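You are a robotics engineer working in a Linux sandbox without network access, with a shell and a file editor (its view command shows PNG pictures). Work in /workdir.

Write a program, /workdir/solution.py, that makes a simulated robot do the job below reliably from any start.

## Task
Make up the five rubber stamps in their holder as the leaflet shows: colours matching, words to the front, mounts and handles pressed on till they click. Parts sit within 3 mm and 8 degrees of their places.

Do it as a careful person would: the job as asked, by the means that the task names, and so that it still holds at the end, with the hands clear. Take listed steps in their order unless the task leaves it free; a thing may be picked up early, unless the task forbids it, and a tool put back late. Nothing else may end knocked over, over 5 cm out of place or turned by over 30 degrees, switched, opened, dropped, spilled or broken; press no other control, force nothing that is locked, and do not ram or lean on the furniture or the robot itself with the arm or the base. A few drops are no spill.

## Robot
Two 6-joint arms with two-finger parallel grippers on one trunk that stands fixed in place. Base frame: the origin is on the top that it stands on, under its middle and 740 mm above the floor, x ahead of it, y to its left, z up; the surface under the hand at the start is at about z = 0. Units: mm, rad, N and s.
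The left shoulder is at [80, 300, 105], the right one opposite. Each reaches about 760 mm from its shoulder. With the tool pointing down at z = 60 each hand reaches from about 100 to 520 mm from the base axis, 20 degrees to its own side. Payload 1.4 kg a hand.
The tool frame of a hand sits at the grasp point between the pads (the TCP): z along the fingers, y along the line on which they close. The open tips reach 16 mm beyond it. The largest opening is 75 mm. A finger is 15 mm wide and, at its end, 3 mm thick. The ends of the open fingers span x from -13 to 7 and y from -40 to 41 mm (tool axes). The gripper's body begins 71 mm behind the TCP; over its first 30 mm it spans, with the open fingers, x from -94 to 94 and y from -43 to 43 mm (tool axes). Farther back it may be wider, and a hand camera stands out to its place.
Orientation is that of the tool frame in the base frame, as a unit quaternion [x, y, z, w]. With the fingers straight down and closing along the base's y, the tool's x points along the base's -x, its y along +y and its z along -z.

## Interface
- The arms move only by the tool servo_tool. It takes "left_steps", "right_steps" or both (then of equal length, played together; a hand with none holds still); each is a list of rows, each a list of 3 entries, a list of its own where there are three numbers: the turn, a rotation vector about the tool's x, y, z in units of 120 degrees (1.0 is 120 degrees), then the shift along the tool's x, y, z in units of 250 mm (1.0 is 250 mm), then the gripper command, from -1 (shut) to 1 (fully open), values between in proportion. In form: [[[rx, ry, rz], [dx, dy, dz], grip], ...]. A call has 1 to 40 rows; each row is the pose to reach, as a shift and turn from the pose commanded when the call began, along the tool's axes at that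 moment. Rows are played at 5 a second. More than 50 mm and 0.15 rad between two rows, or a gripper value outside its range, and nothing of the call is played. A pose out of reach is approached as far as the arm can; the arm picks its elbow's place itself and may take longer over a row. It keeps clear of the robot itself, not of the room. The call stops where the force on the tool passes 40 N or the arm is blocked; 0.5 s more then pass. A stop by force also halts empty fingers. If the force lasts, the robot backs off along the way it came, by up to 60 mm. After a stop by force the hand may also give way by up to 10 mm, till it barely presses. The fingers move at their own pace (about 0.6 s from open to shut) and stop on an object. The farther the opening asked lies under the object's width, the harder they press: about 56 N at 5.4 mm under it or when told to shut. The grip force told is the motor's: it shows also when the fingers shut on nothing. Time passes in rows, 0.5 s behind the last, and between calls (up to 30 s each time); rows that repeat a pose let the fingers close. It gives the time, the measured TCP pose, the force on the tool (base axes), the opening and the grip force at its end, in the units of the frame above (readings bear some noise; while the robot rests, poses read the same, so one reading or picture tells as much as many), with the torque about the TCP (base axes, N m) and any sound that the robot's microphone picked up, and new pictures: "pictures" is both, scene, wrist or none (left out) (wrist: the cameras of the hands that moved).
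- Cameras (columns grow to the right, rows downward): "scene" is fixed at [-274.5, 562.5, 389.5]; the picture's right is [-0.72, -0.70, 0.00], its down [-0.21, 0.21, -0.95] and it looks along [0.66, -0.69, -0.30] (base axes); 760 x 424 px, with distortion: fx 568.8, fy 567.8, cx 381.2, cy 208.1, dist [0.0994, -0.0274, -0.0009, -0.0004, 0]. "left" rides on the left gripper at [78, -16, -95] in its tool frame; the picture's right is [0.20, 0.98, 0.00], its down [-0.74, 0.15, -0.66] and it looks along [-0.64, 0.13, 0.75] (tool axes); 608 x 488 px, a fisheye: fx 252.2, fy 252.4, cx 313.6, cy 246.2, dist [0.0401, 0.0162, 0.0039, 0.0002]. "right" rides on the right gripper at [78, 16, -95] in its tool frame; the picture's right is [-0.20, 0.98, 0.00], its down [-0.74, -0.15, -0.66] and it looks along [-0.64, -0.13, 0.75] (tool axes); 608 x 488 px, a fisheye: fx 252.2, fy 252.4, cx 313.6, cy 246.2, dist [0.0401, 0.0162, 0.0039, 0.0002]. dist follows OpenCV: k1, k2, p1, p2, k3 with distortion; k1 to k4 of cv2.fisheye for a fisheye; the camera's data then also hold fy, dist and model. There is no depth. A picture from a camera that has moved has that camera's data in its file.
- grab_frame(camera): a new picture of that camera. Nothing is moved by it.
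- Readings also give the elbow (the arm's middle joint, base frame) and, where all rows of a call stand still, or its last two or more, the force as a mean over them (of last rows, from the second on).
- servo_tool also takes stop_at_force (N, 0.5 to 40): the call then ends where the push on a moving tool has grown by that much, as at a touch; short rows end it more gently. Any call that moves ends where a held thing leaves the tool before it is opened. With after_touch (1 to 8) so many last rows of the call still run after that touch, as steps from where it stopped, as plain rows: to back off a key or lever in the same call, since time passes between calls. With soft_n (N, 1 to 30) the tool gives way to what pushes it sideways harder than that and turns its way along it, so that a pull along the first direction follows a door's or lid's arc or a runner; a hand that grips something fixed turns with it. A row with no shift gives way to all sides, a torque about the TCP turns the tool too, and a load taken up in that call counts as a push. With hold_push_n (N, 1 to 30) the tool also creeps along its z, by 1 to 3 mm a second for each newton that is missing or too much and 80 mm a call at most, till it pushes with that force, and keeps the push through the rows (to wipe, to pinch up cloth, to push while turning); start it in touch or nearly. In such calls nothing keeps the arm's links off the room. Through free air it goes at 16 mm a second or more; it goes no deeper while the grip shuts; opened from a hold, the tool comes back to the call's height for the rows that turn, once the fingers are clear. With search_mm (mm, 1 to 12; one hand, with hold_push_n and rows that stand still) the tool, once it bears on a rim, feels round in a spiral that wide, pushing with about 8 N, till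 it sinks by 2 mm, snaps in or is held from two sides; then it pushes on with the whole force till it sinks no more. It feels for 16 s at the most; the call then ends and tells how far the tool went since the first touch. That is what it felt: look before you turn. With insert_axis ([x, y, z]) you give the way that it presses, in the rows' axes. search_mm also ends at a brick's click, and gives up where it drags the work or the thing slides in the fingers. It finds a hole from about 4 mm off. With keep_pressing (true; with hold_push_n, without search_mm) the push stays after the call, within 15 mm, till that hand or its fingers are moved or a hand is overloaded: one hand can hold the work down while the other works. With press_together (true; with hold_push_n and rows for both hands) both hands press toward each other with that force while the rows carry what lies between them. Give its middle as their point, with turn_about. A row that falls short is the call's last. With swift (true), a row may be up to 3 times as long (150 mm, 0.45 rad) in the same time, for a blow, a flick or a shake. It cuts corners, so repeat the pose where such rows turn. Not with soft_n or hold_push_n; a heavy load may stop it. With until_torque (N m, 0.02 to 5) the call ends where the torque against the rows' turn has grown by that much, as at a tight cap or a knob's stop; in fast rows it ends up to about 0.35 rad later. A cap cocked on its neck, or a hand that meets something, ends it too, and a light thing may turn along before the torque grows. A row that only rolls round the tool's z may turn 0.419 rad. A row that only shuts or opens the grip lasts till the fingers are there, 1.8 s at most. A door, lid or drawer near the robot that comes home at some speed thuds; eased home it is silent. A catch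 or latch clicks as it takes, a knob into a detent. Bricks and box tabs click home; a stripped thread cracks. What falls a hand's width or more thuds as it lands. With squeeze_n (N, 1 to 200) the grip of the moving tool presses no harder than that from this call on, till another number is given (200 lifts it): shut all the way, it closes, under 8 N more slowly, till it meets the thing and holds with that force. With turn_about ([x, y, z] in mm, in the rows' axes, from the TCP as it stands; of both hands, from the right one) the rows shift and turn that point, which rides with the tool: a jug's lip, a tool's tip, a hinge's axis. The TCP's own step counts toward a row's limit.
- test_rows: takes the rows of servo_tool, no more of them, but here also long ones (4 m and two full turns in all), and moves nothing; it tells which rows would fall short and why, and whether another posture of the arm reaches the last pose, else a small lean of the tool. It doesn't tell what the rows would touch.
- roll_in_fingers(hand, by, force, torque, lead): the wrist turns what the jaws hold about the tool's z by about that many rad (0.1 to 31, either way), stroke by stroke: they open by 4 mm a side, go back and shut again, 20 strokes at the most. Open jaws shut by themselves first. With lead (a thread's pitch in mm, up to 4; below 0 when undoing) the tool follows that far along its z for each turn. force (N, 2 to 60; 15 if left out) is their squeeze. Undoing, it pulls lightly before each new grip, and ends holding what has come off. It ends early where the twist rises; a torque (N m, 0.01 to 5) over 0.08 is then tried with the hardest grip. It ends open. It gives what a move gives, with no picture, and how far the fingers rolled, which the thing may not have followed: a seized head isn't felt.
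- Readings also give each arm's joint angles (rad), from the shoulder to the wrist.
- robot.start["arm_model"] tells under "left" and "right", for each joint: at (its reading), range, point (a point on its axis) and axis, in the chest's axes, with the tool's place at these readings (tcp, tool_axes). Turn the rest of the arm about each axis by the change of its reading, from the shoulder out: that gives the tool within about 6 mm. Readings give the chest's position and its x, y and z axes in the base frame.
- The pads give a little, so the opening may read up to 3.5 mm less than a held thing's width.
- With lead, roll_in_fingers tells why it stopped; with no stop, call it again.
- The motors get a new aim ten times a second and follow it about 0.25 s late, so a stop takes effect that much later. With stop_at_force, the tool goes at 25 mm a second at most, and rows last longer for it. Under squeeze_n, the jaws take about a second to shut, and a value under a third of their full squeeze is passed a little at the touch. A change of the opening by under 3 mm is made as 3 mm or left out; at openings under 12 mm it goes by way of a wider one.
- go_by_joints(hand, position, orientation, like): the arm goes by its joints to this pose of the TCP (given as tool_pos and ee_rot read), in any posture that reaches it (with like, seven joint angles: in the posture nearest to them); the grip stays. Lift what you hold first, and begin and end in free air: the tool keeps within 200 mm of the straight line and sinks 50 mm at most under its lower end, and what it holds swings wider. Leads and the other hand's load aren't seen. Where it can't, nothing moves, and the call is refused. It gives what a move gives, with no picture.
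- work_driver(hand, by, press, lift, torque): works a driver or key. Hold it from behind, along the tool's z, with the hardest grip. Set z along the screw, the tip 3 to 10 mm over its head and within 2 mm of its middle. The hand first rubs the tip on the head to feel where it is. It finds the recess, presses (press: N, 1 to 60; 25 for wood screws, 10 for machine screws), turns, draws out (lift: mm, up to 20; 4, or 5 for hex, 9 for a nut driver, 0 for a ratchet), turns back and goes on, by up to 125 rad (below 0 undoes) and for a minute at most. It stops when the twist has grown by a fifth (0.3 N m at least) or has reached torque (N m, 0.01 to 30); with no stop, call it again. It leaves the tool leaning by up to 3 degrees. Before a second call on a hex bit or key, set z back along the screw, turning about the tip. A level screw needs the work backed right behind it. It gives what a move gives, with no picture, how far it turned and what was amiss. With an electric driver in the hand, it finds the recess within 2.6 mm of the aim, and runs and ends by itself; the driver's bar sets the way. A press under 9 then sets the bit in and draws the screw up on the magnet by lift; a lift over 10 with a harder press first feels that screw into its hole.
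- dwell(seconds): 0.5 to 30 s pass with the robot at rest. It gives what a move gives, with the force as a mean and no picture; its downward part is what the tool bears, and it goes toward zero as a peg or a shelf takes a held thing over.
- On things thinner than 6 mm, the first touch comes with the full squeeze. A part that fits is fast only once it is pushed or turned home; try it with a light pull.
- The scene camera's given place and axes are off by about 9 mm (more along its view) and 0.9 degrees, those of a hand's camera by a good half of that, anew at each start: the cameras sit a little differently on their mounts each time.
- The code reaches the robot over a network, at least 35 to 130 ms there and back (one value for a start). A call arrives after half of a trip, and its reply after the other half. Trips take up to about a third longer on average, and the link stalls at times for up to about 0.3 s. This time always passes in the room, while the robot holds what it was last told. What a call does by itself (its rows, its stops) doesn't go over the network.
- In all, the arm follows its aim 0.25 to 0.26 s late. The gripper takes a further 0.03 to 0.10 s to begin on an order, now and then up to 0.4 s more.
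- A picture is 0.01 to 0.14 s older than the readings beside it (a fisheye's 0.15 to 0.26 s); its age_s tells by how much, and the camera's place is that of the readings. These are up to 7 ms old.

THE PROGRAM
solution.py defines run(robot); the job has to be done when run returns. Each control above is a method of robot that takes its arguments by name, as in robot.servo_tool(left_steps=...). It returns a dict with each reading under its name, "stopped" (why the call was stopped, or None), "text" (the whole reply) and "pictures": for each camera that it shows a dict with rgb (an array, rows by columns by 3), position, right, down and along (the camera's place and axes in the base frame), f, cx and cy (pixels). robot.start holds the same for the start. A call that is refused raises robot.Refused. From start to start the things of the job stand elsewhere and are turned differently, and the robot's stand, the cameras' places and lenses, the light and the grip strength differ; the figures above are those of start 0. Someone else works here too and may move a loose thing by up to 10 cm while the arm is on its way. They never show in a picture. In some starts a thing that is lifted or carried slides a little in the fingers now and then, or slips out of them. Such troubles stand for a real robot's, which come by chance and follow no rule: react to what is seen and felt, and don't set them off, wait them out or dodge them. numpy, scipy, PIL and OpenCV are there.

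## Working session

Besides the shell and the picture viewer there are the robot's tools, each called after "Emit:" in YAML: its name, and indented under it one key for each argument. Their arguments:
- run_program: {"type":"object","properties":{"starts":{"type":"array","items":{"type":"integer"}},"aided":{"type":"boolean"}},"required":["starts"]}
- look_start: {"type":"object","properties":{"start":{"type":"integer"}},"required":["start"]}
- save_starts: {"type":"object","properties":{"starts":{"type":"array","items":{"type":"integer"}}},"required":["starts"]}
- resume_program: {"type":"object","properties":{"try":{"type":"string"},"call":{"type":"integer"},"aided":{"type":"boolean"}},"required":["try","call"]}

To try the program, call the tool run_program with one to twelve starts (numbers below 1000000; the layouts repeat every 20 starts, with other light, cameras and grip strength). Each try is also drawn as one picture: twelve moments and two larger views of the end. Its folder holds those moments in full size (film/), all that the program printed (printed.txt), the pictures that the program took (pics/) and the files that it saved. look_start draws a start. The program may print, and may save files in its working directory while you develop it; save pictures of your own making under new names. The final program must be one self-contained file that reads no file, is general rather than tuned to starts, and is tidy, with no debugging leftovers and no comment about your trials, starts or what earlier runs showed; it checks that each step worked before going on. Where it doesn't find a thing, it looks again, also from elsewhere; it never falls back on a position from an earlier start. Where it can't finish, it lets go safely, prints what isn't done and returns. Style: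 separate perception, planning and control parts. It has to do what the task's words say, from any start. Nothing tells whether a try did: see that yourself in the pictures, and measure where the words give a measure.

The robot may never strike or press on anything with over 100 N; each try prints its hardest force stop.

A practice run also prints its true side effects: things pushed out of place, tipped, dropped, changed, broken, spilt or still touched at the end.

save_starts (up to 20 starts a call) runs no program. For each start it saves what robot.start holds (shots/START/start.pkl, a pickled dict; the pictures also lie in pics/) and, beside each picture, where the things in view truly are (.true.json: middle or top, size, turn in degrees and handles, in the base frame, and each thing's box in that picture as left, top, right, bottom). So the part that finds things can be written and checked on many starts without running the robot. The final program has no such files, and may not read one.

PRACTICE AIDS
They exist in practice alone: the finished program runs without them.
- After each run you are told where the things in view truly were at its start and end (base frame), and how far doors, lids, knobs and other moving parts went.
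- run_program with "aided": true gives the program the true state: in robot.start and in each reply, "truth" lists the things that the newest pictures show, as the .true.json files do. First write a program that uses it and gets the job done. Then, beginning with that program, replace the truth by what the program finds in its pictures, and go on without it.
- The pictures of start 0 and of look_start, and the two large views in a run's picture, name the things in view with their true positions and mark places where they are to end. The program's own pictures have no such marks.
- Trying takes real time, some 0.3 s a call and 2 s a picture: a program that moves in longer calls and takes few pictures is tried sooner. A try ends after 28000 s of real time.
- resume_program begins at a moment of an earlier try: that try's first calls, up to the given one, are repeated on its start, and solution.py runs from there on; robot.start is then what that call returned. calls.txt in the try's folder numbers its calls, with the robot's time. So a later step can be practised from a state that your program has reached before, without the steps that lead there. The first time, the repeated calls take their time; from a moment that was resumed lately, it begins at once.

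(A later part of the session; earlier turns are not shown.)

```bash
cd /workdir; cat src/a_geometry.py src/b_shapes.py src/c_kinematics.py
```

```text
"""Make up five rubber stamps in their holder: all dies, then all mounts, then all handles.

Perception  fits models of the things to the wrist pictures; one Kalman filter keeps the poses
            of the things together with the errors of both arms and their cameras.
Planning    chooses grasps, places to set a part down on the way, and clear paths.
Control     moves the arms, picks parts up, seats them and checks every step.

Lengths are in mm, angles in rad, forces in N. A pose is a 4 x 4 matrix, a twist is a shift
followed by a rotation vector. The x axis of a part runs along its word, its front is -y.
"""
import re
from collections import Counter, namedtuple
from contextlib import suppress
from functools import lru_cache, partial
from itertools import permutations, product

import cv2
import numpy as np
from scipy.sparse.csgraph import dijkstra
from scipy.spatial import Delaunay
from scipy.spatial.distance import cdist
from scipy.spatial.transform import Rotation

# ======================================================================================
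# Geometry
# ======================================================================================

DEG = np.pi / 180
X, Y, Z = np.eye(3)
inv = np.linalg.inv
norm = np.linalg.norm


def unit(vectors):
    return vectors / (norm(vectors, axis=-1, keepdims=True) + 1e-12)


def skew(v):
    return np.array([[0, -v[2], v[1]], [v[2], 0, -v[0]], [-v[1], v[0], 0]])


def make_pose(rotation=np.eye(3), position=(0, 0, 0)):
    shape = np.broadcast_shapes(np.shape(rotation)[:-2], np.shape(position)[:-1])
    pose = np.zeros(shape + (4, 4))
    pose[..., :3, :3], pose[..., :3, 3], pose[..., 3, 3] = rotation, position, 1
    return pose


def shift(x=0.0, y=0.0, z=0.0):
    return make_pose(position=np.stack(np.broadcast_arrays(x, y, z), -1))


def turn(axis, angle):
    k, angle = skew(axis), np.asarray(angle, float)[..., None, None]
    return make_pose(np.eye(3) + np.sin(angle) * k + (1 - np.cos(angle)) * (k @ k))


DOWN = turn(Y, np.pi)


def from_twist(twist):
    twist = np.asarray(twist, float)
    return make_pose(Rotation.from_rotvec(twist[..., 3:]).as_matrix(), twist[..., :3])


def to_twist(pose):
    return np.concatenate([pose[..., :3, 3], Rotation.from_matrix(pose[..., :3, :3]).as_rotvec()], -1)


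def adjoint(pose):
    """The matrix that takes twists from the pose's own axes to those of its parent."""
    rotation = pose[:3, :3]
    return np.block([[rotation, skew(pose[:3, 3]) @ rotation], [np.zeros((3, 3)), rotation]])


def transform(pose, points):
    points = np.asarray(points, float)
    if pose.ndim == 2:
        return points @ pose[:3, :3].T + pose[:3, 3]
    return points @ np.swapaxes(pose[..., :3, :3], -1, -2) + pose[..., None, :3, 3]


def moved(pose, offset):
    """The pose shifted along its parent's axes."""
    return make_pose(position=offset) @ pose


def heading(pose):
    return np.arctan2(pose[..., 1, 0], pose[..., 0, 0])


def wrap(angle):
    return (angle + np.pi) % (2 * np.pi) - np.pi


def spread(shifts, degrees):
    """Covariance of a twist from its standard deviations."""
    return np.diag(np.r_[np.broadcast_to(shifts, 3), np.broadcast_to(degrees, 3) * DEG] ** 2)


def in_own_axes(pose, covariance):
    """A twist covariance given along the parent's axes, restated along the pose's own."""
    change = np.kron(np.eye(2), pose[:3, :3].T)
    return change @ covariance @ change.T


class Boxes:
    """Oriented boxes that hide things from a camera and stand in the way of an arm."""

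    def __init__(self, boxes):
        self.inverse = inv(np.reshape([pose for pose, _ in boxes], (-1, 4, 4)))
        self.half = np.reshape([half for _, half in boxes], (-1, 1, 3))

    def distance(self, points):
        """Signed distance of each point to the nearest box."""
        excess = np.abs(transform(self.inverse, points.reshape(-1, 3))) - self.half
        signed = norm(np.maximum(excess, 0), axis=-1) + np.minimum(excess.max(-1), 0)
        return signed.min(0, initial=1e3).reshape(points.shape[:-1])

    def hide(self, eye, points):
        """Whether a box lies between the eye and each point."""
        start = transform(self.inverse, eye[None])
        step = transform(self.inverse, points + unit(eye - points) * 1.5) - start + 1e-9
        one, other = (-self.half - start) / step, (self.half - start) / step
        enter = np.maximum(np.minimum(one, other).max(-1), 0)
        leave = np.minimum(np.maximum(one, other).min(-1), 1)
        return (enter < leave).any(0)


# ======================================================================================
# Models of the things
# ======================================================================================

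COLOURS = ('blue', 'red', 'green', 'yellow', 'white')
FOOTPRINT = dict(zip(COLOURS, ((56, 26), (50, 32), (44, 26), (40, 36), (34, 30))))
POCKET_X = dict(zip(COLOURS, (-126.8, -52.4, 16.0, 79.4, 137.8)))
POCKET_PLAY, POCKET_DEPTH = 0.7, 5.0
HOLDER_SIZE = (335.0, 70.0, 21.0)
RACK_SIZE, RACK_PITCH = (300.0, 50.0, 16.0), 62.0
DIE_HEIGHT, DIE_PEG = 10.0, 6.0
MOUNT_HEIGHT = 18.0
HANDLE_PEG = 10.0
HANDLE_PROFILE = np.array([(0, 3.6), (9.99, 3.6), (10, 8), (14, 8), (18, 5.5), (30, 6.3), (42, 13.3), (51, 13.3),
                           (55, 11), (57.6, 6), (58, 0)])
KNOB_MIDDLE, KNOB_WIDTH = np.array([0, 0, 46.0]), 26.6
FINGER_OUTLINE = np.array([(-53.5, 2.4, -40), (-7.25, 0, 13.4), (6.3, 0, 15.4), (7.3, 2.6, 15.1),
                           (7.25, 7.5, -12.2), (7.25, 21.5, -46)])
LEAFLET_SIZE, LEAFLET_DEPTH = (420.0, 300.0), 193.0
LEAFLET_SHEET = turn(X, 62 * DEG)
# The dark bars of its print: both ends and the half thickness.
LEAFLET_BARS = ((-190, 199, -78, 185, 9), (-58, 197, 56, 181, 14), (76, 195, 192, 180, 16), (-196, 53, -78, 40, 10),
                (-58, 72, 56, 60, 12), (76, 65, 195, 65, 12), (-192, 285, 132, 285, 6), (74, 131, 194, 131, 6))

# Colours against the table's, as logarithms: a line in the plane of red / green and blue / green
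# that runs from glaring to matt, the width of that line, and the range of brightness.
Material = namedtuple('Material', 'start end width brightness')
PALETTE = {
    'table': Material((0.0, 0.0), (0.01, -0.01), 0.028, (-0.6, 0.2)),
    'blue': Material((-0.16, 0.40), (-0.62, 0.86), 0.08, (-1.2, 0.3)),
    'red': Material((0.28, 0.08), (1.35, 0.0), 0.10, (-1.5, 0.3)),
    'green': Material((-0.22, -0.08), (-1.05, -0.40), 0.08, (-1.2, 0.3)),
    'yellow': Material((0.06, -0.36), (0.16, -1.50), 0.055, (-1.0, 0.4)),
    'white': Material((-0.04, 0.07), (-0.12, 0.22), 0.028, (-0.15, 0.8)),
    'wood': Material((0.085, -0.11), (0.17, -0.27), 0.032, (-0.7, 0.15)),
    'brown': Material((0.07, -0.03), (0.21, -0.24), 0.042, (-1.4, -0.3)),
    'slate': Material((-0.055, 0.10), (-0.135, 0.26), 0.028, (-0.5, 0.4)),
    'pocket': Material((-0.055, 0.10), (-0.135, 0.26), 0.028, (-0.9, -0.15)),
    'dark': Material((-0.06, 0.12), (0.10, 0.0), 0.07, (-2.5, -0.7)),
}
MATERIALS = tuple(PALETTE)

Edges = namedtuple('Edges', 'point along inward line')
Patches = namedtuple('Patches', 'point area material')


class Shape:
    """A rigid thing: edges of its plain faces, coloured patches of its surface, and boxes round it."""

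    def __init__(self, spacing):
        self.spacing = spacing
        self.edges, self.patches, self.boxes = [], [], []
        self.tags = {}

    def add_box(self, size, centre):
        self.boxes.append((shift(*centre), np.array(size) / 2))

    def add_edge(self, start, end, normal, inward, twin=(0, 0, 0), tag=''):
        """A border of a face whose colour is plain from there as far as `inward` reaches.

        `twin` is the normal of a face of the same colour beyond it: the border shows only while little of that is in sight.
        """
        start, end = np.array(start, float), np.array(end, float)
        start, end = start + unit(end - start) * 0.8, end - unit(end - start) * 0.8
        count = max(1, round(norm(end - start) / self.spacing))
        along = (end - start) / count / 2
        line = len(self.edges)
        self.edges += [np.r_[start + (2 * i + 1) * along, along, inward, normal, twin, line] for i in range(count)]
        self.tags[line] = tag

    def add_circle(self, centre, radius, normal, plain, tag=''):
        line = len(self.edges)
        self.tags[line] = tag
        for angle in np.arange(0, 360, 30) * DEG:
            outward = np.array([np.cos(angle), np.sin(angle), 0])
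            self.edges.append(np.r_[centre + radius * outward, np.cross(Z, outward) * radius / 5, plain * outward, normal, 0 * Z, line])

    def add_face(self, centre, right, up, material, plain=(0, 0, 0, 0), twins=(0, 0, 0, 0), tag=''):
        """A rectangle seen from outside; `plain` and `twins` are for its left, right, lower and upper edge."""
        centre, right, up = (np.array(v, float) for v in (centre, right, up))
        normal = unit(np.cross(right, up))
        for k, (depth, twin, out, along) in enumerate(zip(plain, twins, (-right, right, -up, up), (up, up, right, right))):
            if depth:
                self.add_edge(centre + out - along, centre + out + along, normal, -unit(out) * depth, twin * unit(out), tag + ' ' + 'lrdu'[k])
        if material:
            counts = [max(1, round(1.6 * norm(v) / self.spacing)) for v in (right, up)]
            area = 4 * norm(right) * norm(up) / np.prod(counts)
            self.patches += [np.r_[centre + ((2 * i + 1) / counts[0] - 1) * right + ((2 * j + 1) / counts[1] - 1) * up,
                                   normal * area, MATERIALS.index(material)]
                             for i in range(counts[0]) for j in range(counts[1])]

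    def add_walls(self, half_x, half_y, low, high, material, plain=(0, 0, 0, 0), twins=(0, 0, 0, 0), sides=(-Y, X, Y, -X), tag=''):
        half = np.array([half_x, half_y, 0])
        for out in sides:
            self.add_face(out * half + Z * (low + high) / 2, np.cross(Z, out) * half, Z * (high - low) / 2,
                          material, plain, twins, tag + ('x' if out[0] else 'y'))

    def finish(self):
        self.edges, patches = np.reshape(self.edges, (-1, 16)), np.reshape(self.patches, (-1, 7))
        self.patches = Patches(patches[:, :3], patches[:, 3:6], patches[:, 6].astype(int))
        return self

    def outline(self, eye):
        """The edges of the faces that are turned to the eye."""
        point, along, inward, normal, twin, line = np.hsplit(self.edges, (3, 6, 9, 12, 15))
        sight = unit(eye - point)
        return select(Edges(point, along, inward, line[:, 0]), ((sight * normal).sum(1) > 0.12) & ((sight * twin).sum(1) < 0.33))

    def surface(self, eye):
        """The patches that are turned to the eye."""
        return select(self.patches, ((eye - self.patches.point) * self.patches.area).sum(1) > 0)


class HandleShape(Shape):
    """The turned handle, from the tip of its peg along z."""

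    def __init__(self, colour):
        super().__init__(3.5)
        self.add_box((24, 24, 24), (0, 0, 46))
        self.add_box((14, 14, 24), (0, 0, 22))
        self.add_box((6, 6, 10), (0, 0, 5))
        rings = []
        for k, ((z0, r0), (z1, r1)) in enumerate(zip(HANDLE_PROFILE, HANDLE_PROFILE[1:])):
            length = np.hypot(z1 - z0, r1 - r0)
            count = max(1, round(length / self.spacing))
            rings += [(z0 + (z1 - z0) * s, r0 + (r1 - r0) * s, (r0 - r1) / length, (z1 - z0) / length, length / count, k)
                      for s in (np.arange(count) + 0.5) / count]
        self.rings = np.array(rings)
        for z, radius, normal_z, normal_r, width, _ in rings:
            for angle in np.arange(0, 360, 36) * DEG + z:
                out = np.array([np.cos(angle), np.sin(angle), 0])
                self.patches.append(np.r_[out * radius + Z * z, (out * normal_r + Z * normal_z) * width * radius * 36 * DEG,
                                          MATERIALS.index(colour if z >= HANDLE_PEG - 0.1 else 'wood')])
        self.finish()

    @staticmethod
    def in_sight(eye, points):
        way = points[:, None] + unit(eye - points)[:, None] * np.arange(1.5, 50, 2.5)[:, None]
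        radius = np.interp(way[..., 2], *HANDLE_PROFILE.T, left=0, right=0)
        return (norm(way[..., :2], axis=-1) > radius - 0.15).all(1)

    def outline(self, eye):
        """The silhouette: it runs along the flanks and round the corners of the profile."""
        distance, bearing = norm(eye[:2]) + 1e-6, np.arctan2(eye[1], eye[0])
        found = []
        for z, radius, normal_z, normal_r, width, line in self.rings:
            cosine = (radius + normal_z / (normal_r + 1e-9) * (z - eye[2])) / distance
            for angle in bearing + np.arccos(cosine) * np.array([-1, 1]) if abs(cosine) < 1 else ():
                out = np.array([np.cos(angle), np.sin(angle), 0])
                found.append(np.r_[out * radius + Z * z, (Z * normal_r - out * normal_z) * width / 2,
                                   -(out * normal_r + Z * normal_z) * 3, line])
        steps = np.diff(HANDLE_PROFILE, axis=0)
        slopes = np.arctan2(-steps[:, 1], steps[:, 0])
        for k, ((z, radius), below, above) in enumerate(zip(HANDLE_PROFILE, np.r_[-np.pi / 2, slopes], slopes)):
            angles = bearing + np.linspace(0, 2 * np.pi, int(radius) * 2 + 2, endpoint=False)
            out = np.c_[np.cos(angles), np.sin(angles), 0 * angles]
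            points = out * radius + Z * z
            sight = unit(eye - points)
            facing = [(sight * (out * np.cos(s) + Z * np.sin(s))).sum(1) > 0 for s in (below, above)]
            along = np.cross(Z, out)
            inward = unit(np.cross(along, sight))
            inward *= -np.sign(inward @ Z * np.sin((below + above) / 2)
                               + (inward * out).sum(1) * np.cos((below + above) / 2))[:, None]
            found += list(np.c_[points, along * 1.2, inward * 3, 0 * angles + k][(facing[0] != facing[1]) & (above > below)])
        found = np.reshape(found, (-1, 10))
        found = found[self.in_sight(eye, found[:, :3]) & ((found[:, 2] > HANDLE_PEG - 0.1) | (abs(unit(eye)[2]) < 0.6))]
        return Edges(found[:, :3], found[:, 3:6], found[:, 6:9], found[:, 9])

    def surface(self, eye):
        patches = super().surface(eye)
        return select(patches, self.in_sight(eye, patches.point))


def select(record, keep):
    return type(record)(*(field[keep] for field in record))


def die_shape(colour):
    x, y = np.array(FOOTPRINT[colour]) / 2
    shape = Shape(4.0)
    shape.add_box((2 * x, 2 * y, DIE_HEIGHT), (0, 0, DIE_HEIGHT / 2))
    shape.add_box((7, 7, DIE_PEG), (0, 0, DIE_HEIGHT + DIE_PEG / 2))
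    shape.add_face((0, y / 2 - 2, DIE_HEIGHT), X * x, Y * (y / 2 + 2), colour, (5, 5, 0, 4), (1, 1, 1, 1), 'top')
    shape.add_face((0, -y / 2 - 2, DIE_HEIGHT), X * x, Y * (y / 2 - 2), colour, (1.5, 1.5, 1.5, 0), (1, 1, 1, 1), 'word')
    shape.add_walls(x, y, 5.6, DIE_HEIGHT, colour, (4, 4, 2.5, 2.5), (1, 1, 0, 1), tag='plate')
    shape.add_walls(x, y, 1.5, 3.5, 'red', (0, 0, 1.2, 0), tag='rubber')
    shape.add_face((0, 0, 1.5), X * x, -Y * y, 'red', (2, 2, 2, 2), tag='under')
    return shape.finish()


def mount_shape(colour):
    x, y = np.array(FOOTPRINT[colour]) / 2
    height, label = MOUNT_HEIGHT, -4.5
    shape = Shape(4.0)
    shape.add_box((2 * x, 2 * y, height), (0, 0, height / 2))
    shape.add_face((0, (y + label) / 2, height), X * x, Y * (y - label) / 2, 'wood', (5, 5, 0, 4), tag='top')
    for sign in (-1, 1):
        shape.add_edge((sign * 5, label, height), (sign * (x - 1), label, height), Z, Y * 4, tag='label border')
    shape.add_face((0, (1 - y + label) / 2, height), X * (x - 1), Y * (y - 1 + label) / 2, colour, (0, 0, 1, 0), tag='toplabel')
    shape.add_face((0, -y, height / 2), X * (x - 1), Z * (height / 2 - 1.5), colour, (0, 0, 1.5, 1.5), tag='frontlabel')
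    shape.add_walls(x, y, 0, height, 'wood', (5, 5, 5, 5), sides=(X, Y, -X), tag='wall')
    shape.add_face((0, 0, 0), X * x, -Y * y, 'wood', (5, 5, 5, 5), tag='under')
    shape.add_circle(Z * height, 4.0, Z, -3, 'hole')
    shape.add_circle(Z * 0, 4.0, -Z, -3, 'lower hole')
    return shape.finish()


def holder_shape():
    x, y, height = HOLDER_SIZE[0] / 2, HOLDER_SIZE[1] / 2, HOLDER_SIZE[2]
    floor = height - POCKET_DEPTH
    shape = Shape(8.0)
    shape.add_box((2 * x, 2 * y, floor), (0, 0, floor / 2))
    shape.add_face((0, 0, height), X * x, Y * y, None, (5, 5, 7, 7), tag='top')
    shape.add_walls(x, y, 0, height, 'slate', (6, 6, 4, 0), tag='wall')
    bars = [-x]
    for colour in COLOURS:
        middle, (a, b) = POCKET_X[colour], np.array(FOOTPRINT[colour]) / 2 + POCKET_PLAY
        bars += [middle - a, middle + a]
        shape.add_face((middle, 0, floor), X * a, Y * b, 'pocket')
        for sign in (-1, 1):
            shape.add_edge((middle + sign * a, -b, height), (middle + sign * a, b, height), Z, X * sign * 5, tag='pocket x')
            shape.add_edge((middle - a, sign * b, height), (middle + a, sign * b, height), Z, Y * sign * 7, tag='pocket y')
            shape.add_face((middle, sign * (y + b) / 2, height), X * a, Y * (y - b) / 2, 'slate')
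            shape.add_box((2 * a, y - b, POCKET_DEPTH), (middle, sign * (y + b) / 2, (floor + height) / 2))
    for left, right in np.reshape(bars + [x], (-1, 2)):
        shape.add_face(((left + right) / 2, 0, height), X * (right - left) / 2, Y * y, 'slate')
        shape.add_box((right - left, 2 * y, POCKET_DEPTH), ((left + right) / 2, 0, (floor + height) / 2))
    return shape.finish()


def rack_shape():
    x, y, height = RACK_SIZE[0] / 2, RACK_SIZE[1] / 2, RACK_SIZE[2]
    shape = Shape(8.0)
    shape.add_box(RACK_SIZE, (0, 0, height / 2))
    shape.add_face((0, 0, height), X * x, Y * y, 'brown', (8, 8, 8, 8), tag='top')
    shape.add_walls(x, y, 0, height, 'brown', (6, 6, 6, 0), tag='wall')
    return shape.finish()


def leaflet_shape():
    """The stand, from the middle of the lower edge of its sheet; the room ends behind it."""
    width, length = LEAFLET_SIZE
    up = LEAFLET_SHEET[:3, 1] * length
    shape = Shape(15.0)
    shape.add_face(up / 2, X * width / 2, up / 2, None, (5, 5, 4, 5), tag='sheet')
    shape.boxes.append((LEAFLET_SHEET @ shift(0, length / 2, -10), np.array([width / 2, length / 2, 10])))
    shape.add_box((width, LEAFLET_DEPTH, 4), (0, LEAFLET_DEPTH / 2, 2))
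    shape.add_box((width, LEAFLET_DEPTH - up[1], up[2]), (0, (LEAFLET_DEPTH + up[1]) / 2, up[2] / 2))
    shape.add_box((3000, 100, 1500), (0, LEAFLET_DEPTH + 50, 0))
    return shape.finish()


@lru_cache(maxsize=8)
def finger_shape(opening):
    """The outline of both fingers in the tool's frame, as the wrist camera sees it."""
    shape = Shape(4.0)
    towards_camera = unit(X - Z)
    for sign in (-1, 1):
        corners = (FINGER_OUTLINE + Y * opening / 2) * (1, sign, 1)
        for k, (start, end, inward) in enumerate(zip(corners, corners[1:], (X * 5, -Z * 4, -Z * 4, -Y * sign * 2.5, -Y * sign * 4))):
            shape.add_edge(start, end, towards_camera, inward, tag='finger %d' % k)
    return shape.finish()


def centre_of(shape):
    return shape.patches.point.mean(0)


def resting_poses(kind, colour):
    """How a thing can lie on a level surface with its middle over the origin; the usual way first."""
    if kind == 'handle':
        return [shift(0, 0, 11.4) @ turn(Y, 80.6 * DEG) @ shift(z=-29), np.eye(4), shift(z=HANDLE_PROFILE[-1, 0]) @ DOWN]
    if kind not in ('die', 'mount'):
        return [np.eye(4)]
    x, y = np.array(FOOTPRINT[colour]) / 2
    z = (DIE_HEIGHT if kind == 'die' else MOUNT_HEIGHT) / 2
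    ways = [(X, 0, z), (X, 90, y), (X, -90, y), (Y, 90, x), (Y, -90, x)]
    if kind == 'mount':
        ways.append((X, 180, z))
    else:
        slope = np.arctan2(DIE_PEG, y - 3.5)
        ways += [(X, 180 + sign * slope / DEG, y * np.sin(slope) + z * np.cos(slope)) for sign in (-1, 1)]
    return [shift(z=height) @ turn(axis, angle * DEG) @ shift(z=-z) for axis, angle, height in ways]


# ======================================================================================
# Kinematics
# ======================================================================================

SIDES = ('left', 'right')
ARM_BASE = {'left': np.array([60.0, 300, 105]), 'right': np.array([60.0, -300, 105])}
JOINT_AXES = (Z, Y, Y, Y, -X, -Z)
JOINT_ZEROS = np.array([0, 0, 90, 90, 90, 0]) * DEG
LINKS = np.array([(0, 0, 0), (20, 0, 0), (0, 0, 264), (245, 0, 60), (0, 0, -74), (0, 0, 0)], float)
JOINT_LOW = np.array([-2.58, -1.535, 0.035, -1.535, 0.035, -2.059])
JOINT_HIGH = np.array([2.58, 2.059, 3.054, 1.535, 3.106, 2.059])
JOINT_STIFFNESS = np.array([80.0, 80, 80, 11, 10, 10])
LINK_WEIGHTS = np.array([13.7, 9.8, 4.4, 3.9, 6.9])
LINK_CENTRES = ((0, 0, 132), (120, 0, 50), (10, 0, -50), (0, 0, -10), (-10, 0, -70))
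FLANGE_TO_TOOL = shift(-44, 0, -166.3) @ DOWN
MAX_OPENING = 75.0


def link_frames(side, joints):
    """The frame behind each joint, then that of the tool."""
    frames, frame = [], shift(*ARM_BASE[side])
    for i, (link, axis) in enumerate(zip(LINKS, JOINT_AXES)):
        frame = frame @ shift(*link) @ turn(axis, joints[..., i] - JOINT_ZEROS[i])
        frames.append(frame)
    return frames + [frame @ FLANGE_TO_TOOL]


def forward(side, joints):
    return link_frames(side, joints)[-1]


def inverse(side, pose):
    """Joint angles for tool poses, elbow up; NaN where the arm is too short."""
    flange = pose @ inv(FLANGE_TO_TOOL)
    x, y, z = np.moveaxis(flange[..., :3, 3] - ARM_BASE[side], -1, 0)
    bearing = np.arctan2(y, x)
    wrist = turn(Z, -bearing) @ flange
    pitch = np.arctan2(wrist[..., 0, 2], wrist[..., 2, 2])
    sideways = -np.arcsin(np.clip(wrist[..., 1, 2], -1, 1))
    roll = np.arctan2(wrist[..., 1, 0], wrist[..., 1, 1])
    out = np.hypot(x, y) - LINKS[1, 0] - LINKS[4, 2] * np.sin(pitch)
    up = z - LINKS[4, 2] * np.cos(pitch)
    upper, fore, span = norm(LINKS[2]), norm(LINKS[3]), np.hypot(out, up)
    with np.errstate(invalid='ignore'):
        rise = np.arctan2(up, out) + np.arccos((upper ** 2 + span ** 2 - fore ** 2) / (2 * upper * span))
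    shoulder = np.pi / 2 - rise
    forearm = np.arctan2(LINKS[3, 2], LINKS[3, 0]) - np.arctan2(up - upper * np.sin(rise), out - upper * np.cos(rise))
    return np.stack([bearing, shoulder, forearm - shoulder, pitch - forearm, -sideways, -roll], -1) + JOINT_ZEROS


def joint_room(joints):
    """How far the joints are from their nearest limit, counting a stretched elbow as one."""
    room = np.minimum(joints - JOINT_LOW, JOINT_HIGH - joints).min(-1)
    return np.nan_to_num(np.minimum(room, joints[..., 2] - 0.45), nan=-1.0)


def load_torques(frames, points):
    """The torque on each joint, in N m, for each N that pulls each of the points down."""
    origins = np.stack([frame[..., :3, 3] for frame in frames[:6]], -2)
    axes = np.stack([frame[..., :3, :3] @ axis for frame, axis in zip(frames, JOINT_AXES)], -2)
    levers = (points[..., :, None, :] - origins[..., None, :, :]) / 1000
    return levers[..., 0] * axes[..., None, :, 1] - levers[..., 1] * axes[..., None, :, 0]


def give_under_load(frames, point):
    """How far each joint has to be aimed beyond its place for each N that the arm presses down with at a point."""
    return load_torques(frames, point[None])[0] / JOINT_STIFFNESS


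def gravity_torques(side, joints):
    """Rough load on each joint in N m, for the sag of the arm."""
    frames = link_frames(side, joints)
    centres = np.stack([frame[..., :3, :3] @ centre + frame[..., :3, 3] for frame, centre in zip(frames[1:], LINK_CENTRES)], -2)
    return LINK_WEIGHTS @ np.tril(load_torques(frames, centres), 1)


def camera_mount(side):
    """Nominal pose of a wrist camera in the tool's frame."""
    axes = np.array([(-0.2026, -0.7387, -0.6429), (0.9793, -0.1528, -0.133), (0, -0.6565, 0.7543)])
    mount = make_pose(Rotation.from_matrix(axes).as_matrix(), (78, 16.2, -95))
    return mount if side == 'right' else np.diag([1, -1, 1, 1]) @ mount @ np.diag([-1, 1, 1, 1])
```

```bash
cd /workdir; cat src/d_world.py; cat dev/devrun.py; cat dev/ed.py; cat dev/brief.py
```

```text
# ======================================================================================
# Perception: the filter over arms, cameras and things
# ======================================================================================

ON_TABLE = spread((30, 30, 0.1), (0.1, 0.1, 15))
MODEL_ERROR = spread(0.15, 0.1)


class Frame(namedtuple('Frame', 'pose jacobian')):
    """A pose, and how it moves along its own axes with each number of the filter's state."""

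    def then(self, step):
        return Frame(self.pose @ step, adjoint(inv(step)) @ self.jacobian)

    def seen_from(self, other):
        pose = inv(other.pose) @ self.pose
        return Frame(pose, self.jacobian - adjoint(inv(pose)) @ other.jacobian)


class Thing:
    """A thing in the room. Its parent is None for the table, the side of a hand, or another thing."""

    def __init__(self, kind, colour, shape):
        self.kind, self.colour, self.shape = kind, colour, shape
        self.name = f'{colour} {kind}' if colour else kind
        self.parent, self.anchor = None, None
        self.sure = self.tumbled = False

    @property
    def known(self):
        return self.anchor is not None and (not isinstance(self.parent, Thing) or self.parent.known)


class World:
    """Extended Kalman filter over the errors of the arms and cameras and the poses of the things."""

    ARM_ERRORS = {
        'base': spread((25, 15, 8), 0.15),
        'joints': np.diag(np.array([0.6, 0.6, 0.7, 3.2, 2.0, 2.2]) * DEG) ** 2,
        'sag': np.diag(np.array([0, 0.04, 0.06, 0.3, 0.3, 0.3]) * DEG) ** 2,
        'play': np.diag(np.array([0.14, 0.08, 0.08, 0.12, 0.12, 0.12]) * DEG) ** 2,
        'tool': spread((0.5, 0.5, 1.5), 0.1),
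        'camera': spread((3, 3, 6), 0.4),
    }
    TOOL_OFFSET = shift(z=-3.0)

    def __init__(self, things, start_joints):
        self.things = things
        keys = [(side, name) for side in SIDES for name in self.ARM_ERRORS] + things
        self.block = {key: slice(6 * i, 6 * i + 6) for i, key in enumerate(keys)}
        self.state = np.zeros(6 * len(keys))
        self.covariance = np.zeros((len(self.state),) * 2)
        self.joints = {}
        self.barred = {side: [] for side in SIDES}
        for side in SIDES:
            for name, covariance in self.ARM_ERRORS.items():
                self.loosen((side, name), covariance)
            # However the hand is truly turned, its fingertips are near to where they are read.
            self.set_joints(side, start_joints[side])
            self.correct(lambda: self.frame(side), self.pose(side), np.eye(3, 6) / 2.0, np.zeros(3))

    def error(self, key):
        return self.state[self.block[key]]

    def loosen(self, key, covariance):
        self.covariance[self.block[key], self.block[key]] += covariance

    def set_joints(self, side, joints):
        """Take new readings. The farther an arm has moved, the less is known of its play."""
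        travel = np.abs(joints - self.joints.get(side, joints)).max()
        kept, block = np.exp(-travel / 0.06), self.block[side, 'play']
        self.state[block] *= kept
        self.covariance[block] *= kept
        self.covariance[:, block] *= kept
        self.loosen((side, 'play'), self.ARM_ERRORS['play'] * (1 - kept ** 2))
        self.loosen((side, 'joints'), self.ARM_ERRORS['play'] * 0.05 * min(travel, 1))
        self.joints[side] = joints

    # ---- frames ----

    def varied(self, frame, key):
        frame = frame.then(from_twist(self.error(key)))
        frame.jacobian[:, self.block[key]] += np.eye(6)
        return frame

    def true_joints(self, side, joints):
        return (joints + self.error((side, 'joints')) + self.error((side, 'play'))
                + self.error((side, 'sag')) * gravity_torques(side, joints))

    def base_error(self, side):
        return shift(*ARM_BASE[side]) @ from_twist(self.error((side, 'base'))) @ shift(*-ARM_BASE[side])

    def frame(self, of):
        """The frame of the table (None), of a hand (its side) or of a thing."""
        origin = Frame(np.eye(4), np.zeros((6, len(self.state))))
        if of is None:
            return origin
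        if of not in SIDES:
            return self.varied(self.frame(of.parent).then(of.anchor), of)
        frame = self.varied(origin.then(shift(*ARM_BASE[of])), (of, 'base'))
        angles, torques = self.true_joints(of, self.joints[of]) - JOINT_ZEROS, gravity_torques(of, self.joints[of])
        for i, (link, axis) in enumerate(zip(LINKS, JOINT_AXES)):
            frame = frame.then(shift(*link) @ turn(axis, angles[i]))
            for name, gain in (('joints', 1), ('play', 1), ('sag', torques[i])):
                frame.jacobian[3:, self.block[of, name].start + i] += axis * gain
        return self.varied(frame.then(FLANGE_TO_TOOL @ self.TOOL_OFFSET), (of, 'tool'))

    def camera_frame(self, side):
        return self.varied(self.frame(side).then(camera_mount(side)), (side, 'camera'))

    def pose(self, of):
        return self.frame(of).pose

    def local_pose(self, thing):
        """The pose of a thing in its parent's frame."""
        return thing.anchor @ from_twist(self.error(thing))

    def local_pose_in(self, thing, other):
        return inv(self.pose(other)) @ self.pose(thing)

    def middle(self, thing):
        return transform(self.pose(thing), centre_of(thing.shape))

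    def with_riders(self, thing):
        """A thing and all that stands on it."""
        return [thing] + [rider for other in self.things if other.known and other.parent is thing for rider in self.with_riders(other)]

    def mount(self, side):
        return camera_mount(side) @ from_twist(self.error((side, 'camera')))

    def uncertainty(self, frame):
        return frame.jacobian @ self.covariance @ frame.jacobian.T

    def true_frames(self, side, joints):
        """Where the links and the tool truly are at these readings."""
        frames = [self.base_error(side) @ frame for frame in link_frames(side, self.true_joints(side, joints))]
        return frames[:-1] + [frames[-1] @ self.TOOL_OFFSET @ from_twist(self.error((side, 'tool')))]

    def joints_for(self, side, pose):
        """The readings at which the tool truly has this pose."""
        tool = self.TOOL_OFFSET @ from_twist(self.error((side, 'tool')))
        true = inverse(side, inv(self.base_error(side)) @ pose @ inv(tool))
        return true - (self.true_joints(side, true) - true)

    def boxes(self, leave_out=()):
        poses = {thing: self.pose(thing) for thing in self.things if thing.known and thing not in leave_out}
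        return [(pose @ box, half) for thing, pose in poses.items() for box, half in thing.shape.boxes]

    # ---- changes ----

    def save(self):
        return self.state.copy(), self.covariance.copy(), dict(self.joints), [dict(vars(thing)) for thing in self.things]

    def restore(self, saved):
        self.state, self.covariance, self.joints = (value.copy() for value in saved[:3])
        for thing, fields in zip(self.things, saved[3]):
            vars(thing).update(fields)

    def put(self, thing, parent, pose, covariance):
        """Start afresh on a thing; pose and covariance are in the parent's axes."""
        block = self.block[thing]
        thing.parent, thing.anchor = parent, pose
        self.state[block] = self.covariance[block] = self.covariance[:, block] = 0
        self.loosen(thing, in_own_axes(pose, covariance))

    def forget(self, thing):
        """Drop what is known of a thing's place; what stands on it keeps its place on it."""
        thing.parent, thing.anchor, thing.sure = None, None, False

    def hand_over(self, thing, parent):
        """Leave a thing where it is, but let it ride with another parent from now on."""
        relative, block = self.frame(thing).seen_from(self.frame(parent)), self.block[thing]
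        thing.parent, thing.anchor = parent, relative.pose
        self.state[block] = 0
        self.covariance[block] = relative.jacobian @ self.covariance
        self.covariance[:, block] = self.covariance @ relative.jacobian.T

    def unsettle(self, thing, covariance):
        """Allow that a thing has moved by so much along its parent's axes."""
        self.loosen(thing, in_own_axes(self.local_pose(thing), covariance))

    def correct(self, predict, pose, rows, values, limit=np.inf):
        """Take in that `rows` times the twist from `pose` to the frame `predict()` equals `values`.

        Nothing changes if that is more surprising than `limit`; returns whether it was taken in.
        """
        before = self.state.copy()
        noise = np.eye(len(rows)) + rows @ MODEL_ERROR @ rows.T
        for _ in range(3):
            frame = predict()
            jacobian = rows @ frame.jacobian
            innovation = values - rows @ to_twist(inv(pose) @ frame.pose) + jacobian @ (self.state - before)
            weight = inv(jacobian @ self.covariance @ jacobian.T + noise)
            gain = self.covariance @ jacobian.T @ weight
            self.state = before + gain @ innovation
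        self.surprise = innovation @ weight @ innovation
        if self.surprise > limit:
            self.state = before
            return False
        self.covariance -= gain @ (jacobian @ self.covariance)
        self.covariance = (self.covariance + self.covariance.T) / 2
        return True


"""Runs S.Job with logging: log.txt (steps), looks.pkl (pictures + world before each), vNNN.jpg."""
from common import *
import traceback,inspect
from tsurvey import report
CALLS=True;CAP=520
def run(robot):
    start=int(os.getcwd().split('start')[-1].split('_')[0]);f=open('log.txt','w');lk=open('looks.pkl','wb');T0=time.time();n=[0,0];last=[None]
    def log(*a): print(*a,file=f,flush=True)
    S.LOG=log
    class Spy:
        start=robot.start;Refused=robot.Refused
        def __getattr__(s,k):
            def call(**a):
                if time.process_time()>CAP: raise RuntimeError('cpu cap')
                r=getattr(robot,k)(**a);n[1]+=1;Spy.last=r
                extra=[l for l in r['text'].split('\n') if l and not l.startswith(('left_','right_','right joints','left joints','chest','time','head pan','picture','stops so far'))] if k!='grab_frame' else []
                if extra or r.get('stopped'): log('   call',n[1],k,r.get('stopped'),[e[:110] for e in extra if e not in str(r.get('stopped'))])
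                return r
            return call
    def flush():
        if last[0] is None: return
        i,p,tag=last[0];last[0]=None;fs={t:x for t,x in p.fits.items() if x}
        cv2.imwrite('v%03d.jpg'%i,draw(p,fs.values()),[1,80])
        if tag!='survey': log('  look',i,p.side[0],tag,' '.join('%s:%d/%d'%(''.join(w[0] for w in t.name.split()).upper() if not t.colour else t.kind[0]+t.colour[0],x.matched,x.seen) for t,x in fs.items()))
    class J(Job):
        def look(s,arm):
            flush();d=arm.snapshot();w=s.world;sv=w.save();nm=lambda p:p.name if isinstance(p,Thing) else p
            fr=inspect.stack()[1:4];tag=fr[0].function if fr[0].function not in('view','check_hold') else fr[0].function+'<'+fr[1].function
            pickle.dump(dict(i=n[0],call=n[1],tag=tag,side=arm.side,data={k:(cv2.imencode('.png',v)[1] if k=='rgb' else v) for k,v in d.items()},width=arm.width,state=sv[0],cov=sv[1].astype('f4'),joints=sv[2],ff=dict(s.perception.finger_fits),part=getattr(s,'cur',None),
                things=[dict(parent=nm(t.parent),anchor=t.anchor,sure=t.sure,tumbled=t.tumbled) for t in w.things]),lk);lk.flush()
            p=s.perception.take(arm.side,d,arm.width);last[0]=(n[0],p,tag);n[0]+=1;return p
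        def survey(s,*a):
            super().survey(*a);flush();log('survey',report(s.perception,start),[(h,(s.world.error((h,'joints'))/DEG).round(1).tolist()) for h in SIDES],s.perception.finger_fits)
        def advance(s,part):
            flush();s.cur=part.name;log('==',part.name,'call',n[1],'t %.0f real %.0f'%(Spy.last.get('time',0),time.time()-T0));s.ctx=None
            try: return super().advance(part)
            except Setback as e: flush();log('  !! SETBACK',part.name,e);raise
        def grip(s,arm,part,hold,width):
            flush();P=s.world.pose(part)@hold;log('  grip',arm.side,P[:3,3].round(),'lean %.0f'%np.degrees(np.arccos(-P[2,2])),'w',width,'hold',hold[:3,3].round(1),'room %.2f'%joint_room(s.world.joints_for(arm.side,P)))
            super().grip(arm,part,hold,width);flush();s.h=hold;log('  gripped',arm.width,'inhand',s.inh(part))
        def inh(s,part): return (to_twist(s.h@s.world.local_pose(part))/[1,1,1,DEG,DEG,DEG]).round(1)
        def rel(s):
            arm,part,onto,goal=s.ctx;return (to_twist(inv(s.world.pose(onto)@goal)@s.world.pose(part))/[1,1,1,DEG,DEG,DEG]).round(1)
        def check_hold(s,arm,part,onto=None,*a):
            b=s.rel() if s.ctx else ''
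            try: super().check_hold(arm,part,onto,*a)
            finally: flush();log('    before',b,'after',s.rel() if s.ctx else '','inhand',s.inh(part),'w',arm.width)
        def seat(s,arm,part,onto,goal):
            s.ctx=(arm,part,onto,goal);super().seat(arm,part,onto,goal);log('  seated',s.rel())
        def let_go(s,arm,part,onto,pose,rise):
            log('  let_go',onto and onto.name,s.world.pose(part)[:3,3].round(1),'clicks',arm.clicks);s.ctx=None;super().let_go(arm,part,onto,pose,rise)
        def check_seated(s,arm,part):
            r=super().check_seated(arm,part);flush();log('  check',r,(to_twist(inv(s.planner.seat_of(part)[1])@s.world.local_pose(part))/[1,1,1,DEG,DEG,DEG]).round(1));return r
    job=J(Spy());job.ctx=None
    for arm in job.arms.values():
        def wrap_(arm=arm,play=arm.play):
            def p(poses,bearing_on=False):
                r=play(poses,bearing_on)
                if CALLS and bearing_on and job.ctx and job.ctx[1].parent==arm.side: log('     ',n[1],job.rel(),'F',arm.force,'STOP' if r else '')
                return r
            arm.play=p
        wrap_()
    try: job.run()
    except BaseException: log(traceback.format_exc());raise
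    finally: flush();log('END cpu %.0f'%time.process_time(),'real %.0f calls %d looks %d'%(time.time()-T0,n[1],n[0]));print('real %.0f calls %d looks %d'%(time.time()-T0,n[1],n[0]))
def edit(p,*pairs):
    p=p if p.startswith('/') else '/workdir/src/'+p.replace('.py','')+'.py';s=open(p).read()
    for a,b in pairs:
        assert s.count(a)==1,(p,a,s.count(a))
        s=s.replace(a,b)
    open(p,'w').write(s)
def between(p,a,b,new):
    p=p if p.startswith('/') else '/workdir/src/'+p.replace('.py','')+'.py';s=open(p).read()
    assert s.count(a)==1,(a,s.count(a));i=s.index(a);j=s.index(b,i)
    open(p,'w').write(s[:i]+new+s[j:])
import sys,re
for run in sys.argv[1:]:
    print('#',run);cur=None
    def out():
        if cur: print(cur['h'],cur.get('g',''),'pecks',cur['p'],'z',' '.join(cur['z'][-7:]),cur.get('c',''),cur.get('s',''))
    for l in open(f'/workdir/runs/{run}/log.txt'):
        l=l.rstrip()
        if l.startswith('=='): out();w=l.split();cur=dict(h='%s %s r%s'%(w[1],w[2],w[-1]),p=0,z=[],ph=0)
        elif l.startswith('survey'): out();cur=cur and dict(h='  ..',p=0,z=[],ph=0);print(l[:330])
        elif l.startswith('END'): out();cur=None;print(l)
        elif not cur: continue
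        elif l.startswith('  grip '): cur['g']=l.split()[1][0]+' '+re.search(r'lean \d+',l)[0]
        elif re.match(r' +\d+ \[',l) and not cur['ph']: cur['p']+=1;cur['z'].append(l.split('[')[1].split()[2])
        elif l.startswith('  seated'): cur['ph']=1
        elif l.startswith('  let_go None'): cur['c']='staged'
        elif l.startswith('  check'): cur['c']=re.sub(' +',' ',l[8:])
        elif 'SETBACK' in l: cur['s']='!! '+' '.join(l.split()[4:])
```

```bash
cd /workdir; cat dev/t55.py; OMP_NUM_THREADS=1 python dev/t55.py 023 2>&1 | tail -20; ls runs | tail -30; sed -n 1,60p runs/023_start3/log.txt | cut -c1-200
```

```text
import re,sys,glob,numpy as np
np.set_printoptions(precision=1,suppress=True,linewidth=220)
rows=[]
for f in sorted(glob.glob('/workdir/runs/%s*/log.txt'%sys.argv[1])):
    cur=None
    for l in open(f):
        if l.startswith('=='): w=l.split();cur=dict(run=f.split('start')[1].split('/')[0],c=w[1],kind=w[2],later=[]);
        elif l.startswith('  grip '): cur['side']=l.split()[1];cur['lean']=int(re.search(r'lean (\d+)',l)[1]);cur['P']=np.fromstring(l.split('[')[1].split(']')[0],sep=' ')
        elif l.startswith('  gripped'): cur['g']=np.fromstring(l.split('[')[1].split(']')[0],sep=' ');rows.append(cur)
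        elif l.startswith('    before'): cur['later'].append(np.fromstring(l.split('inhand [')[1].split(']')[0],sep=' '))
for k in ('die','mount','handle'):
    R=[r for r in rows if r['kind']==k and r['later']]
    g=np.array([r['g'] for r in R]);e=np.array([r['later'][min(1,len(r['later'])-1)] for r in R])
    print(k,len(R),'gripped mean',g.mean(0),'sd',g.std(0),'later',e.mean(0),e.std(0))
    print('  z gripped',np.sort(g[:,2]));print('  z later',np.sort(e[:,2]))
die 47 gripped mean [ 0.  0.  1.  0. -0.  0.] sd [0.5 0.5 0.9 0.2 0.2 0. ] later [ 0.  -0.1  1.1  0.  -0.  -0. ] [0.7 0.4 0.8 0.2 0.2 0.2]
  z gripped [-1.4 -1.1 -0.5 -0.4 -0.   0.1  0.2  0.2  0.3  0.3  0.4  0.4  0.5  0.5  0.5  0.5  0.5  0.5  0.6  0.6  0.7  0.7  0.8  0.8  1.   1.1  1.1  1.2  1.3  1.4  1.5  1.5  1.5  1.5  1.6  1.6  1.7  1.8  1.8  1.9  1.9  2.2  2.3
  2.3  2.4  2.5  2.7]
  z later [-0.4 -0.3  0.2  0.2  0.3  0.4  0.4  0.4  0.5  0.5  0.6  0.6  0.6  0.6  0.6  0.6  0.6  0.6  0.6  0.7  0.8  0.9  1.   1.   1.   1.2  1.2  1.2  1.2  1.2  1.3  1.6  1.6  1.6  1.7  1.8  1.8  1.9  2.   2.   2.1  2.1  2.2
  2.6  2.7  2.7  3.2]
mount 37 gripped mean [-0.1  0.1  0.7  0.   0.  -0.4] sd [0.5 0.7 1.1 0.2 0.2 2.2] later [-0.  -0.2  0.7  0.1  0.1 -0.5] [0.6 0.7 1.  0.3 0.4 2.1]
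  z gripped [-2.6 -1.6 -1.5 -1.4 -0.7 -0.3 -0.1  0.1  0.2  0.3  0.5  0.6  0.6  0.7  0.7  0.8  0.8  0.8  0.8  0.9  0.9  1.   1.   1.1  1.2  1.2  1.5  1.5  1.5  1.6  1.7  1.8  1.8  2.   2.1  2.1  3. ]
  z later [-1.9 -1.  -0.7 -0.6 -0.4 -0.3 -0.2 -0.1  0.1  0.1  0.2  0.3  0.4  0.5  0.6  0.6  0.6  0.6  0.7  0.7  0.8  0.9  1.   1.   1.1  1.1  1.2  1.4  1.6  1.6  1.7  1.8  1.9  2.   2.6  2.7  3. ]
handle 30 gripped mean [-0.  -0.1  0.7 -0.1  0.   0. ] sd [0.5 0.4 0.6 0.2 0.2 0. ] later [-0.  -0.2  0.7 -0.  -0.  -0. ] [0.7 0.6 0.7 0.6 0.6 0. ]
  z gripped [-0.8 -0.3 -0.2 -0.   0.1  0.2  0.3  0.4  0.4  0.5  0.5  0.5  0.6  0.7  0.7  0.7  0.8  0.8  0.8  0.9  0.9  1.   1.   1.   1.2  1.3  1.4  1.4  1.7  2.3]
  z later [-0.8 -0.3 -0.2  0.1  0.1  0.1  0.1  0.2  0.3  0.3  0.4  0.4  0.5  0.5  0.5  0.5  0.6  0.8  0.8  1.1  1.1  1.1  1.2  1.3  1.4  1.5  1.7  1.7  2.1  2.7]
011_start8
012_start8
013_start8
014_start8
015_start1
015_start8
016_start1
017_start1
018_start1
019_start0
019_start1
019_start19
019_start7
020_start19
021_start19
021_start8
022_start0
022_start1
023_start10
023_start12
023_start13
023_start15
023_start16
023_start17
023_start2
023_start3
023_start4
023_start5
023_start6
023_start9
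survey leaflet 2.97 [ 590. -179.] -88; blue die [143, 142, 144, 143] d7 a-0 [('left', [-0.7, 0.2, 0.2, 2.5, -1.8, 4.3]), ('right', [0.4, 0.4, 0.1, 0.2, 1.3, -0.4])] {'left': 8, 'right': 7}
== blue die call 47 t 0 real 1003
  look 13 l view<locate db:41/42 L:8/13 dg:31/32 dw:17/17
  look 14 l pick db:30/42 L:4/14 dy:34/45 dw:31/33
  grip left [507.  81.  21.] lean 0 w 56.0 hold [ 0.  -0.  21.4] room 0.16
  look 15 l grip db:40/42 L:1/12 dy:34/45 dw:37/40
  gripped 54.9 inhand [ 0.   0.1  0.1  0.1 -0.1  0. ]
  look 16 l check_hold<check_hold db:42/42 H:155/201
    before [-0.6 -0.6 39.5  0.4 -0.1  0.1] after [ 0.6 -2.8 36.7  0.2 -0.   0. ] inhand [ 0.   0.2  0.6  0.  -0.2 -0. ] w 54.9
  look 17 l check_hold<check_hold db:40/42 H:182/210
    before [ 0.6 -0.4  8.2  0.3 -0.   0.1] after [-0.  -1.8  7.3  0.4  0.2 -0.5] inhand [ 0.1  0.2  0.6  0.  -0.2 -0.1] w 54.9
      76 [ 2.5  2.7  5.2  0.2 -0.4 -0.1] F [ 0.3 -1.9  5.1] 
      77 [-0.   0.6  1.5 -0.1 -0.3 -0.1] F [-0.7 -0.9  3.6] 
  seated [-0.   0.6  1.5 -0.1 -0.3 -0.1]
  let_go holder [205.6 -42.5  18.1] clicks 0
  look 18 l check_seated H:173/213 db:36/42
  check True [-0.4  0.2 -0.  -0.  -0.3 -2.3]
== red die call 83 t 0 real 1046
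  look 19 l view<locate dr:42/42 R:72/74 dg:28/36 dy:16/16
  look 20 l pick H:25/40 dr:42/42 dg:47/47
  grip left [231. 250.  21.] lean 0 w 50.0 hold [-0.  -0.  21.4] room 0.57
  look 21 l grip dr:42/42 dg:45/47
  gripped 49.0 inhand [-0.  -0.3  1.3 -0.2 -0.1 -0. ]
  look 22 l check_hold<check_hold dr:36/36 H:171/203 R:53/55 db:35/43
    before [ 0.6  1.8 45.2  0.1 -0.8  0.6] after [ 1.5  0.8 43.5  0.1 -0.8  1.1] inhand [ 0.2 -0.9  1.9 -0.2 -0.2 -0. ] w 49.0
  look 23 l check_hold<check_hold dr:36/36 H:153/199 db:32/49
    before [ 0.3 -0.4  8.  -0.2  0.2 -0.2] after [ 0.2 -2.1  7.6 -0.1  0.1 -0.4] inhand [ 0.2 -0.8  2.1 -0.2 -0.2  0. ] w 49.0
      109 [ 2.3  2.8  3.  -0.1 -0.3  0. ] F [ 0.8 -1.6  3.8] 
      110 [ 0.6  0.9  3.   0.2 -0.3  0.2] F [ 0.  -1.9  3.6] 
      111 [ 0.6 -0.5  2.3 -0.  -0.4  0.2] F [-0.1 -1.3  2.7] 
      112 [ 0.5 -0.4  2.3 -0.  -0.5  0.2] F [-0.3 -1.3  3. ] 
      113 [ 0.3  0.1  2.6  0.1 -0.4 -0. ] F [-0.7 -1.   2.2] 
      114 [-1.3 -0.2  3.2  0.1 -0.2  0.2] F [-0.2 -1.4  4. ] 
      115 [-0.5  0.2  3.5  0.1 -0.5  0.2] F [ 0.3 -1.3  3.6] 
  look 24 l check_hold<check_hold dr:36/36 H:155/198 db:35/49
    before [-0.  -0.9  8.  -0.  -0.3 -0.4] after [-0.5 -1.7  7.6 -0.  -0.3 -0.4] inhand [ 0.3 -0.6  2.3 -0.1 -0.3  0.1] w 49.0
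      120 [ 3.2  3.2  3.5 -0.1 -0.3  0.1] F [ 1.6 -2.2  3.7] 
      121 [ 0.6  1.1  3.4 -0.1 -0.3  0.3] F [-0.4  0.2  2.7] 
      122 [-1.  -0.   3.4 -0.2  0.2  0.3] F [ 0.5 -1.6  3.1] 
      123 [-0.1 -0.2  2.6 -0.2  0.1  0.4] F [-0.6 -0.1  2.6] 
      124 [ 1.2 -0.4  2.6 -0.1  0.   0.3] F [ 0.2 -1.8  3.5] 
      125 [ 0.3 -1.7  2.4 -0.   0.   0.3] F [-0.5 -0.9  3.6] 
      126 [-0.4  0.7  3.2 -0.   0.1  0.4] F [ 0.  -1.7  1.9] 
      127 [ 0.5 -0.7  2.5  0.1 -0.1  0.3] F [ 0.3 -1.3  2.3] 
      128 [-1.8 -1.7  3.5 -0.3  0.   0.4] F [ 0.5 -2.1  4.8] 
      129 [-1.4 -0.7  3.6 -0.2  0.   0.1] F [ 0.5 -1.6  3.5] 
  look 25 l check_hold<check_hold dr:36/36 H:157/202 db:34/49
    before [ 0.1  1.   8.8  0.2 -0.2  0.3] after [-0.5  0.6  8.2  0.3 -0.3  0.4] inhand [ 0.2 -0.5  2.6  0.1 -0.3  0.2] w 48.9
      134 [ 2.5  1.8  3.6  0.2 -0.2 -0.2] F [ 0.1 -1.8  4.2] 
      135 [ 0.4 -1.   2.3 -0.2 -0.1 -0.2] F [ 0.6 -1.1  4.2] 
      136 [ 0.1 -0.5  2.7 -0.1 -0.2 -0.1] F [ 0.  -0.1  3.3] 
      137 [-0.5  0.3  3.  -0.1 -0.3 -0.3] F [-0.3 -1.6  2.7] 
      138 [ 0.3  0.1  2.6 -0.1 -0.1 -0.2] F [-0.5 -2.3  2.3] 
      139 [ 0.8  1.5  3.7 -0.  -0.2 -0.1] F [-0.3 -1.3  3.8] 
      140 [-1.2  0.1  3.6  0.1 -0.1 -0.1] F [-0.5 -2.6  5.3] 
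      141 [ 1.4 -0.2  2.7 -0.1 -0.1 -0. ] F [ 0.3 -1.1  3.8] 
      142 [-1.2 -0.8  3.8  0.  -0.  -0.2] F [ 0.7 -2.2  4.4] 
      143 [-0.6  1.7  3.5 -0.  -0.2 -0. ] F [ 0.2 -0.6  3.7] 
      144 [-0.3 -1.9  3.4 -0.2 -0.2 -0. ] F [-0.3 -0.4  1.9] 
      145 [ 1.7  0.6  2.9 -0.1 -0.2 -0. ] F [ 0.  -2.1  5.3] 
```

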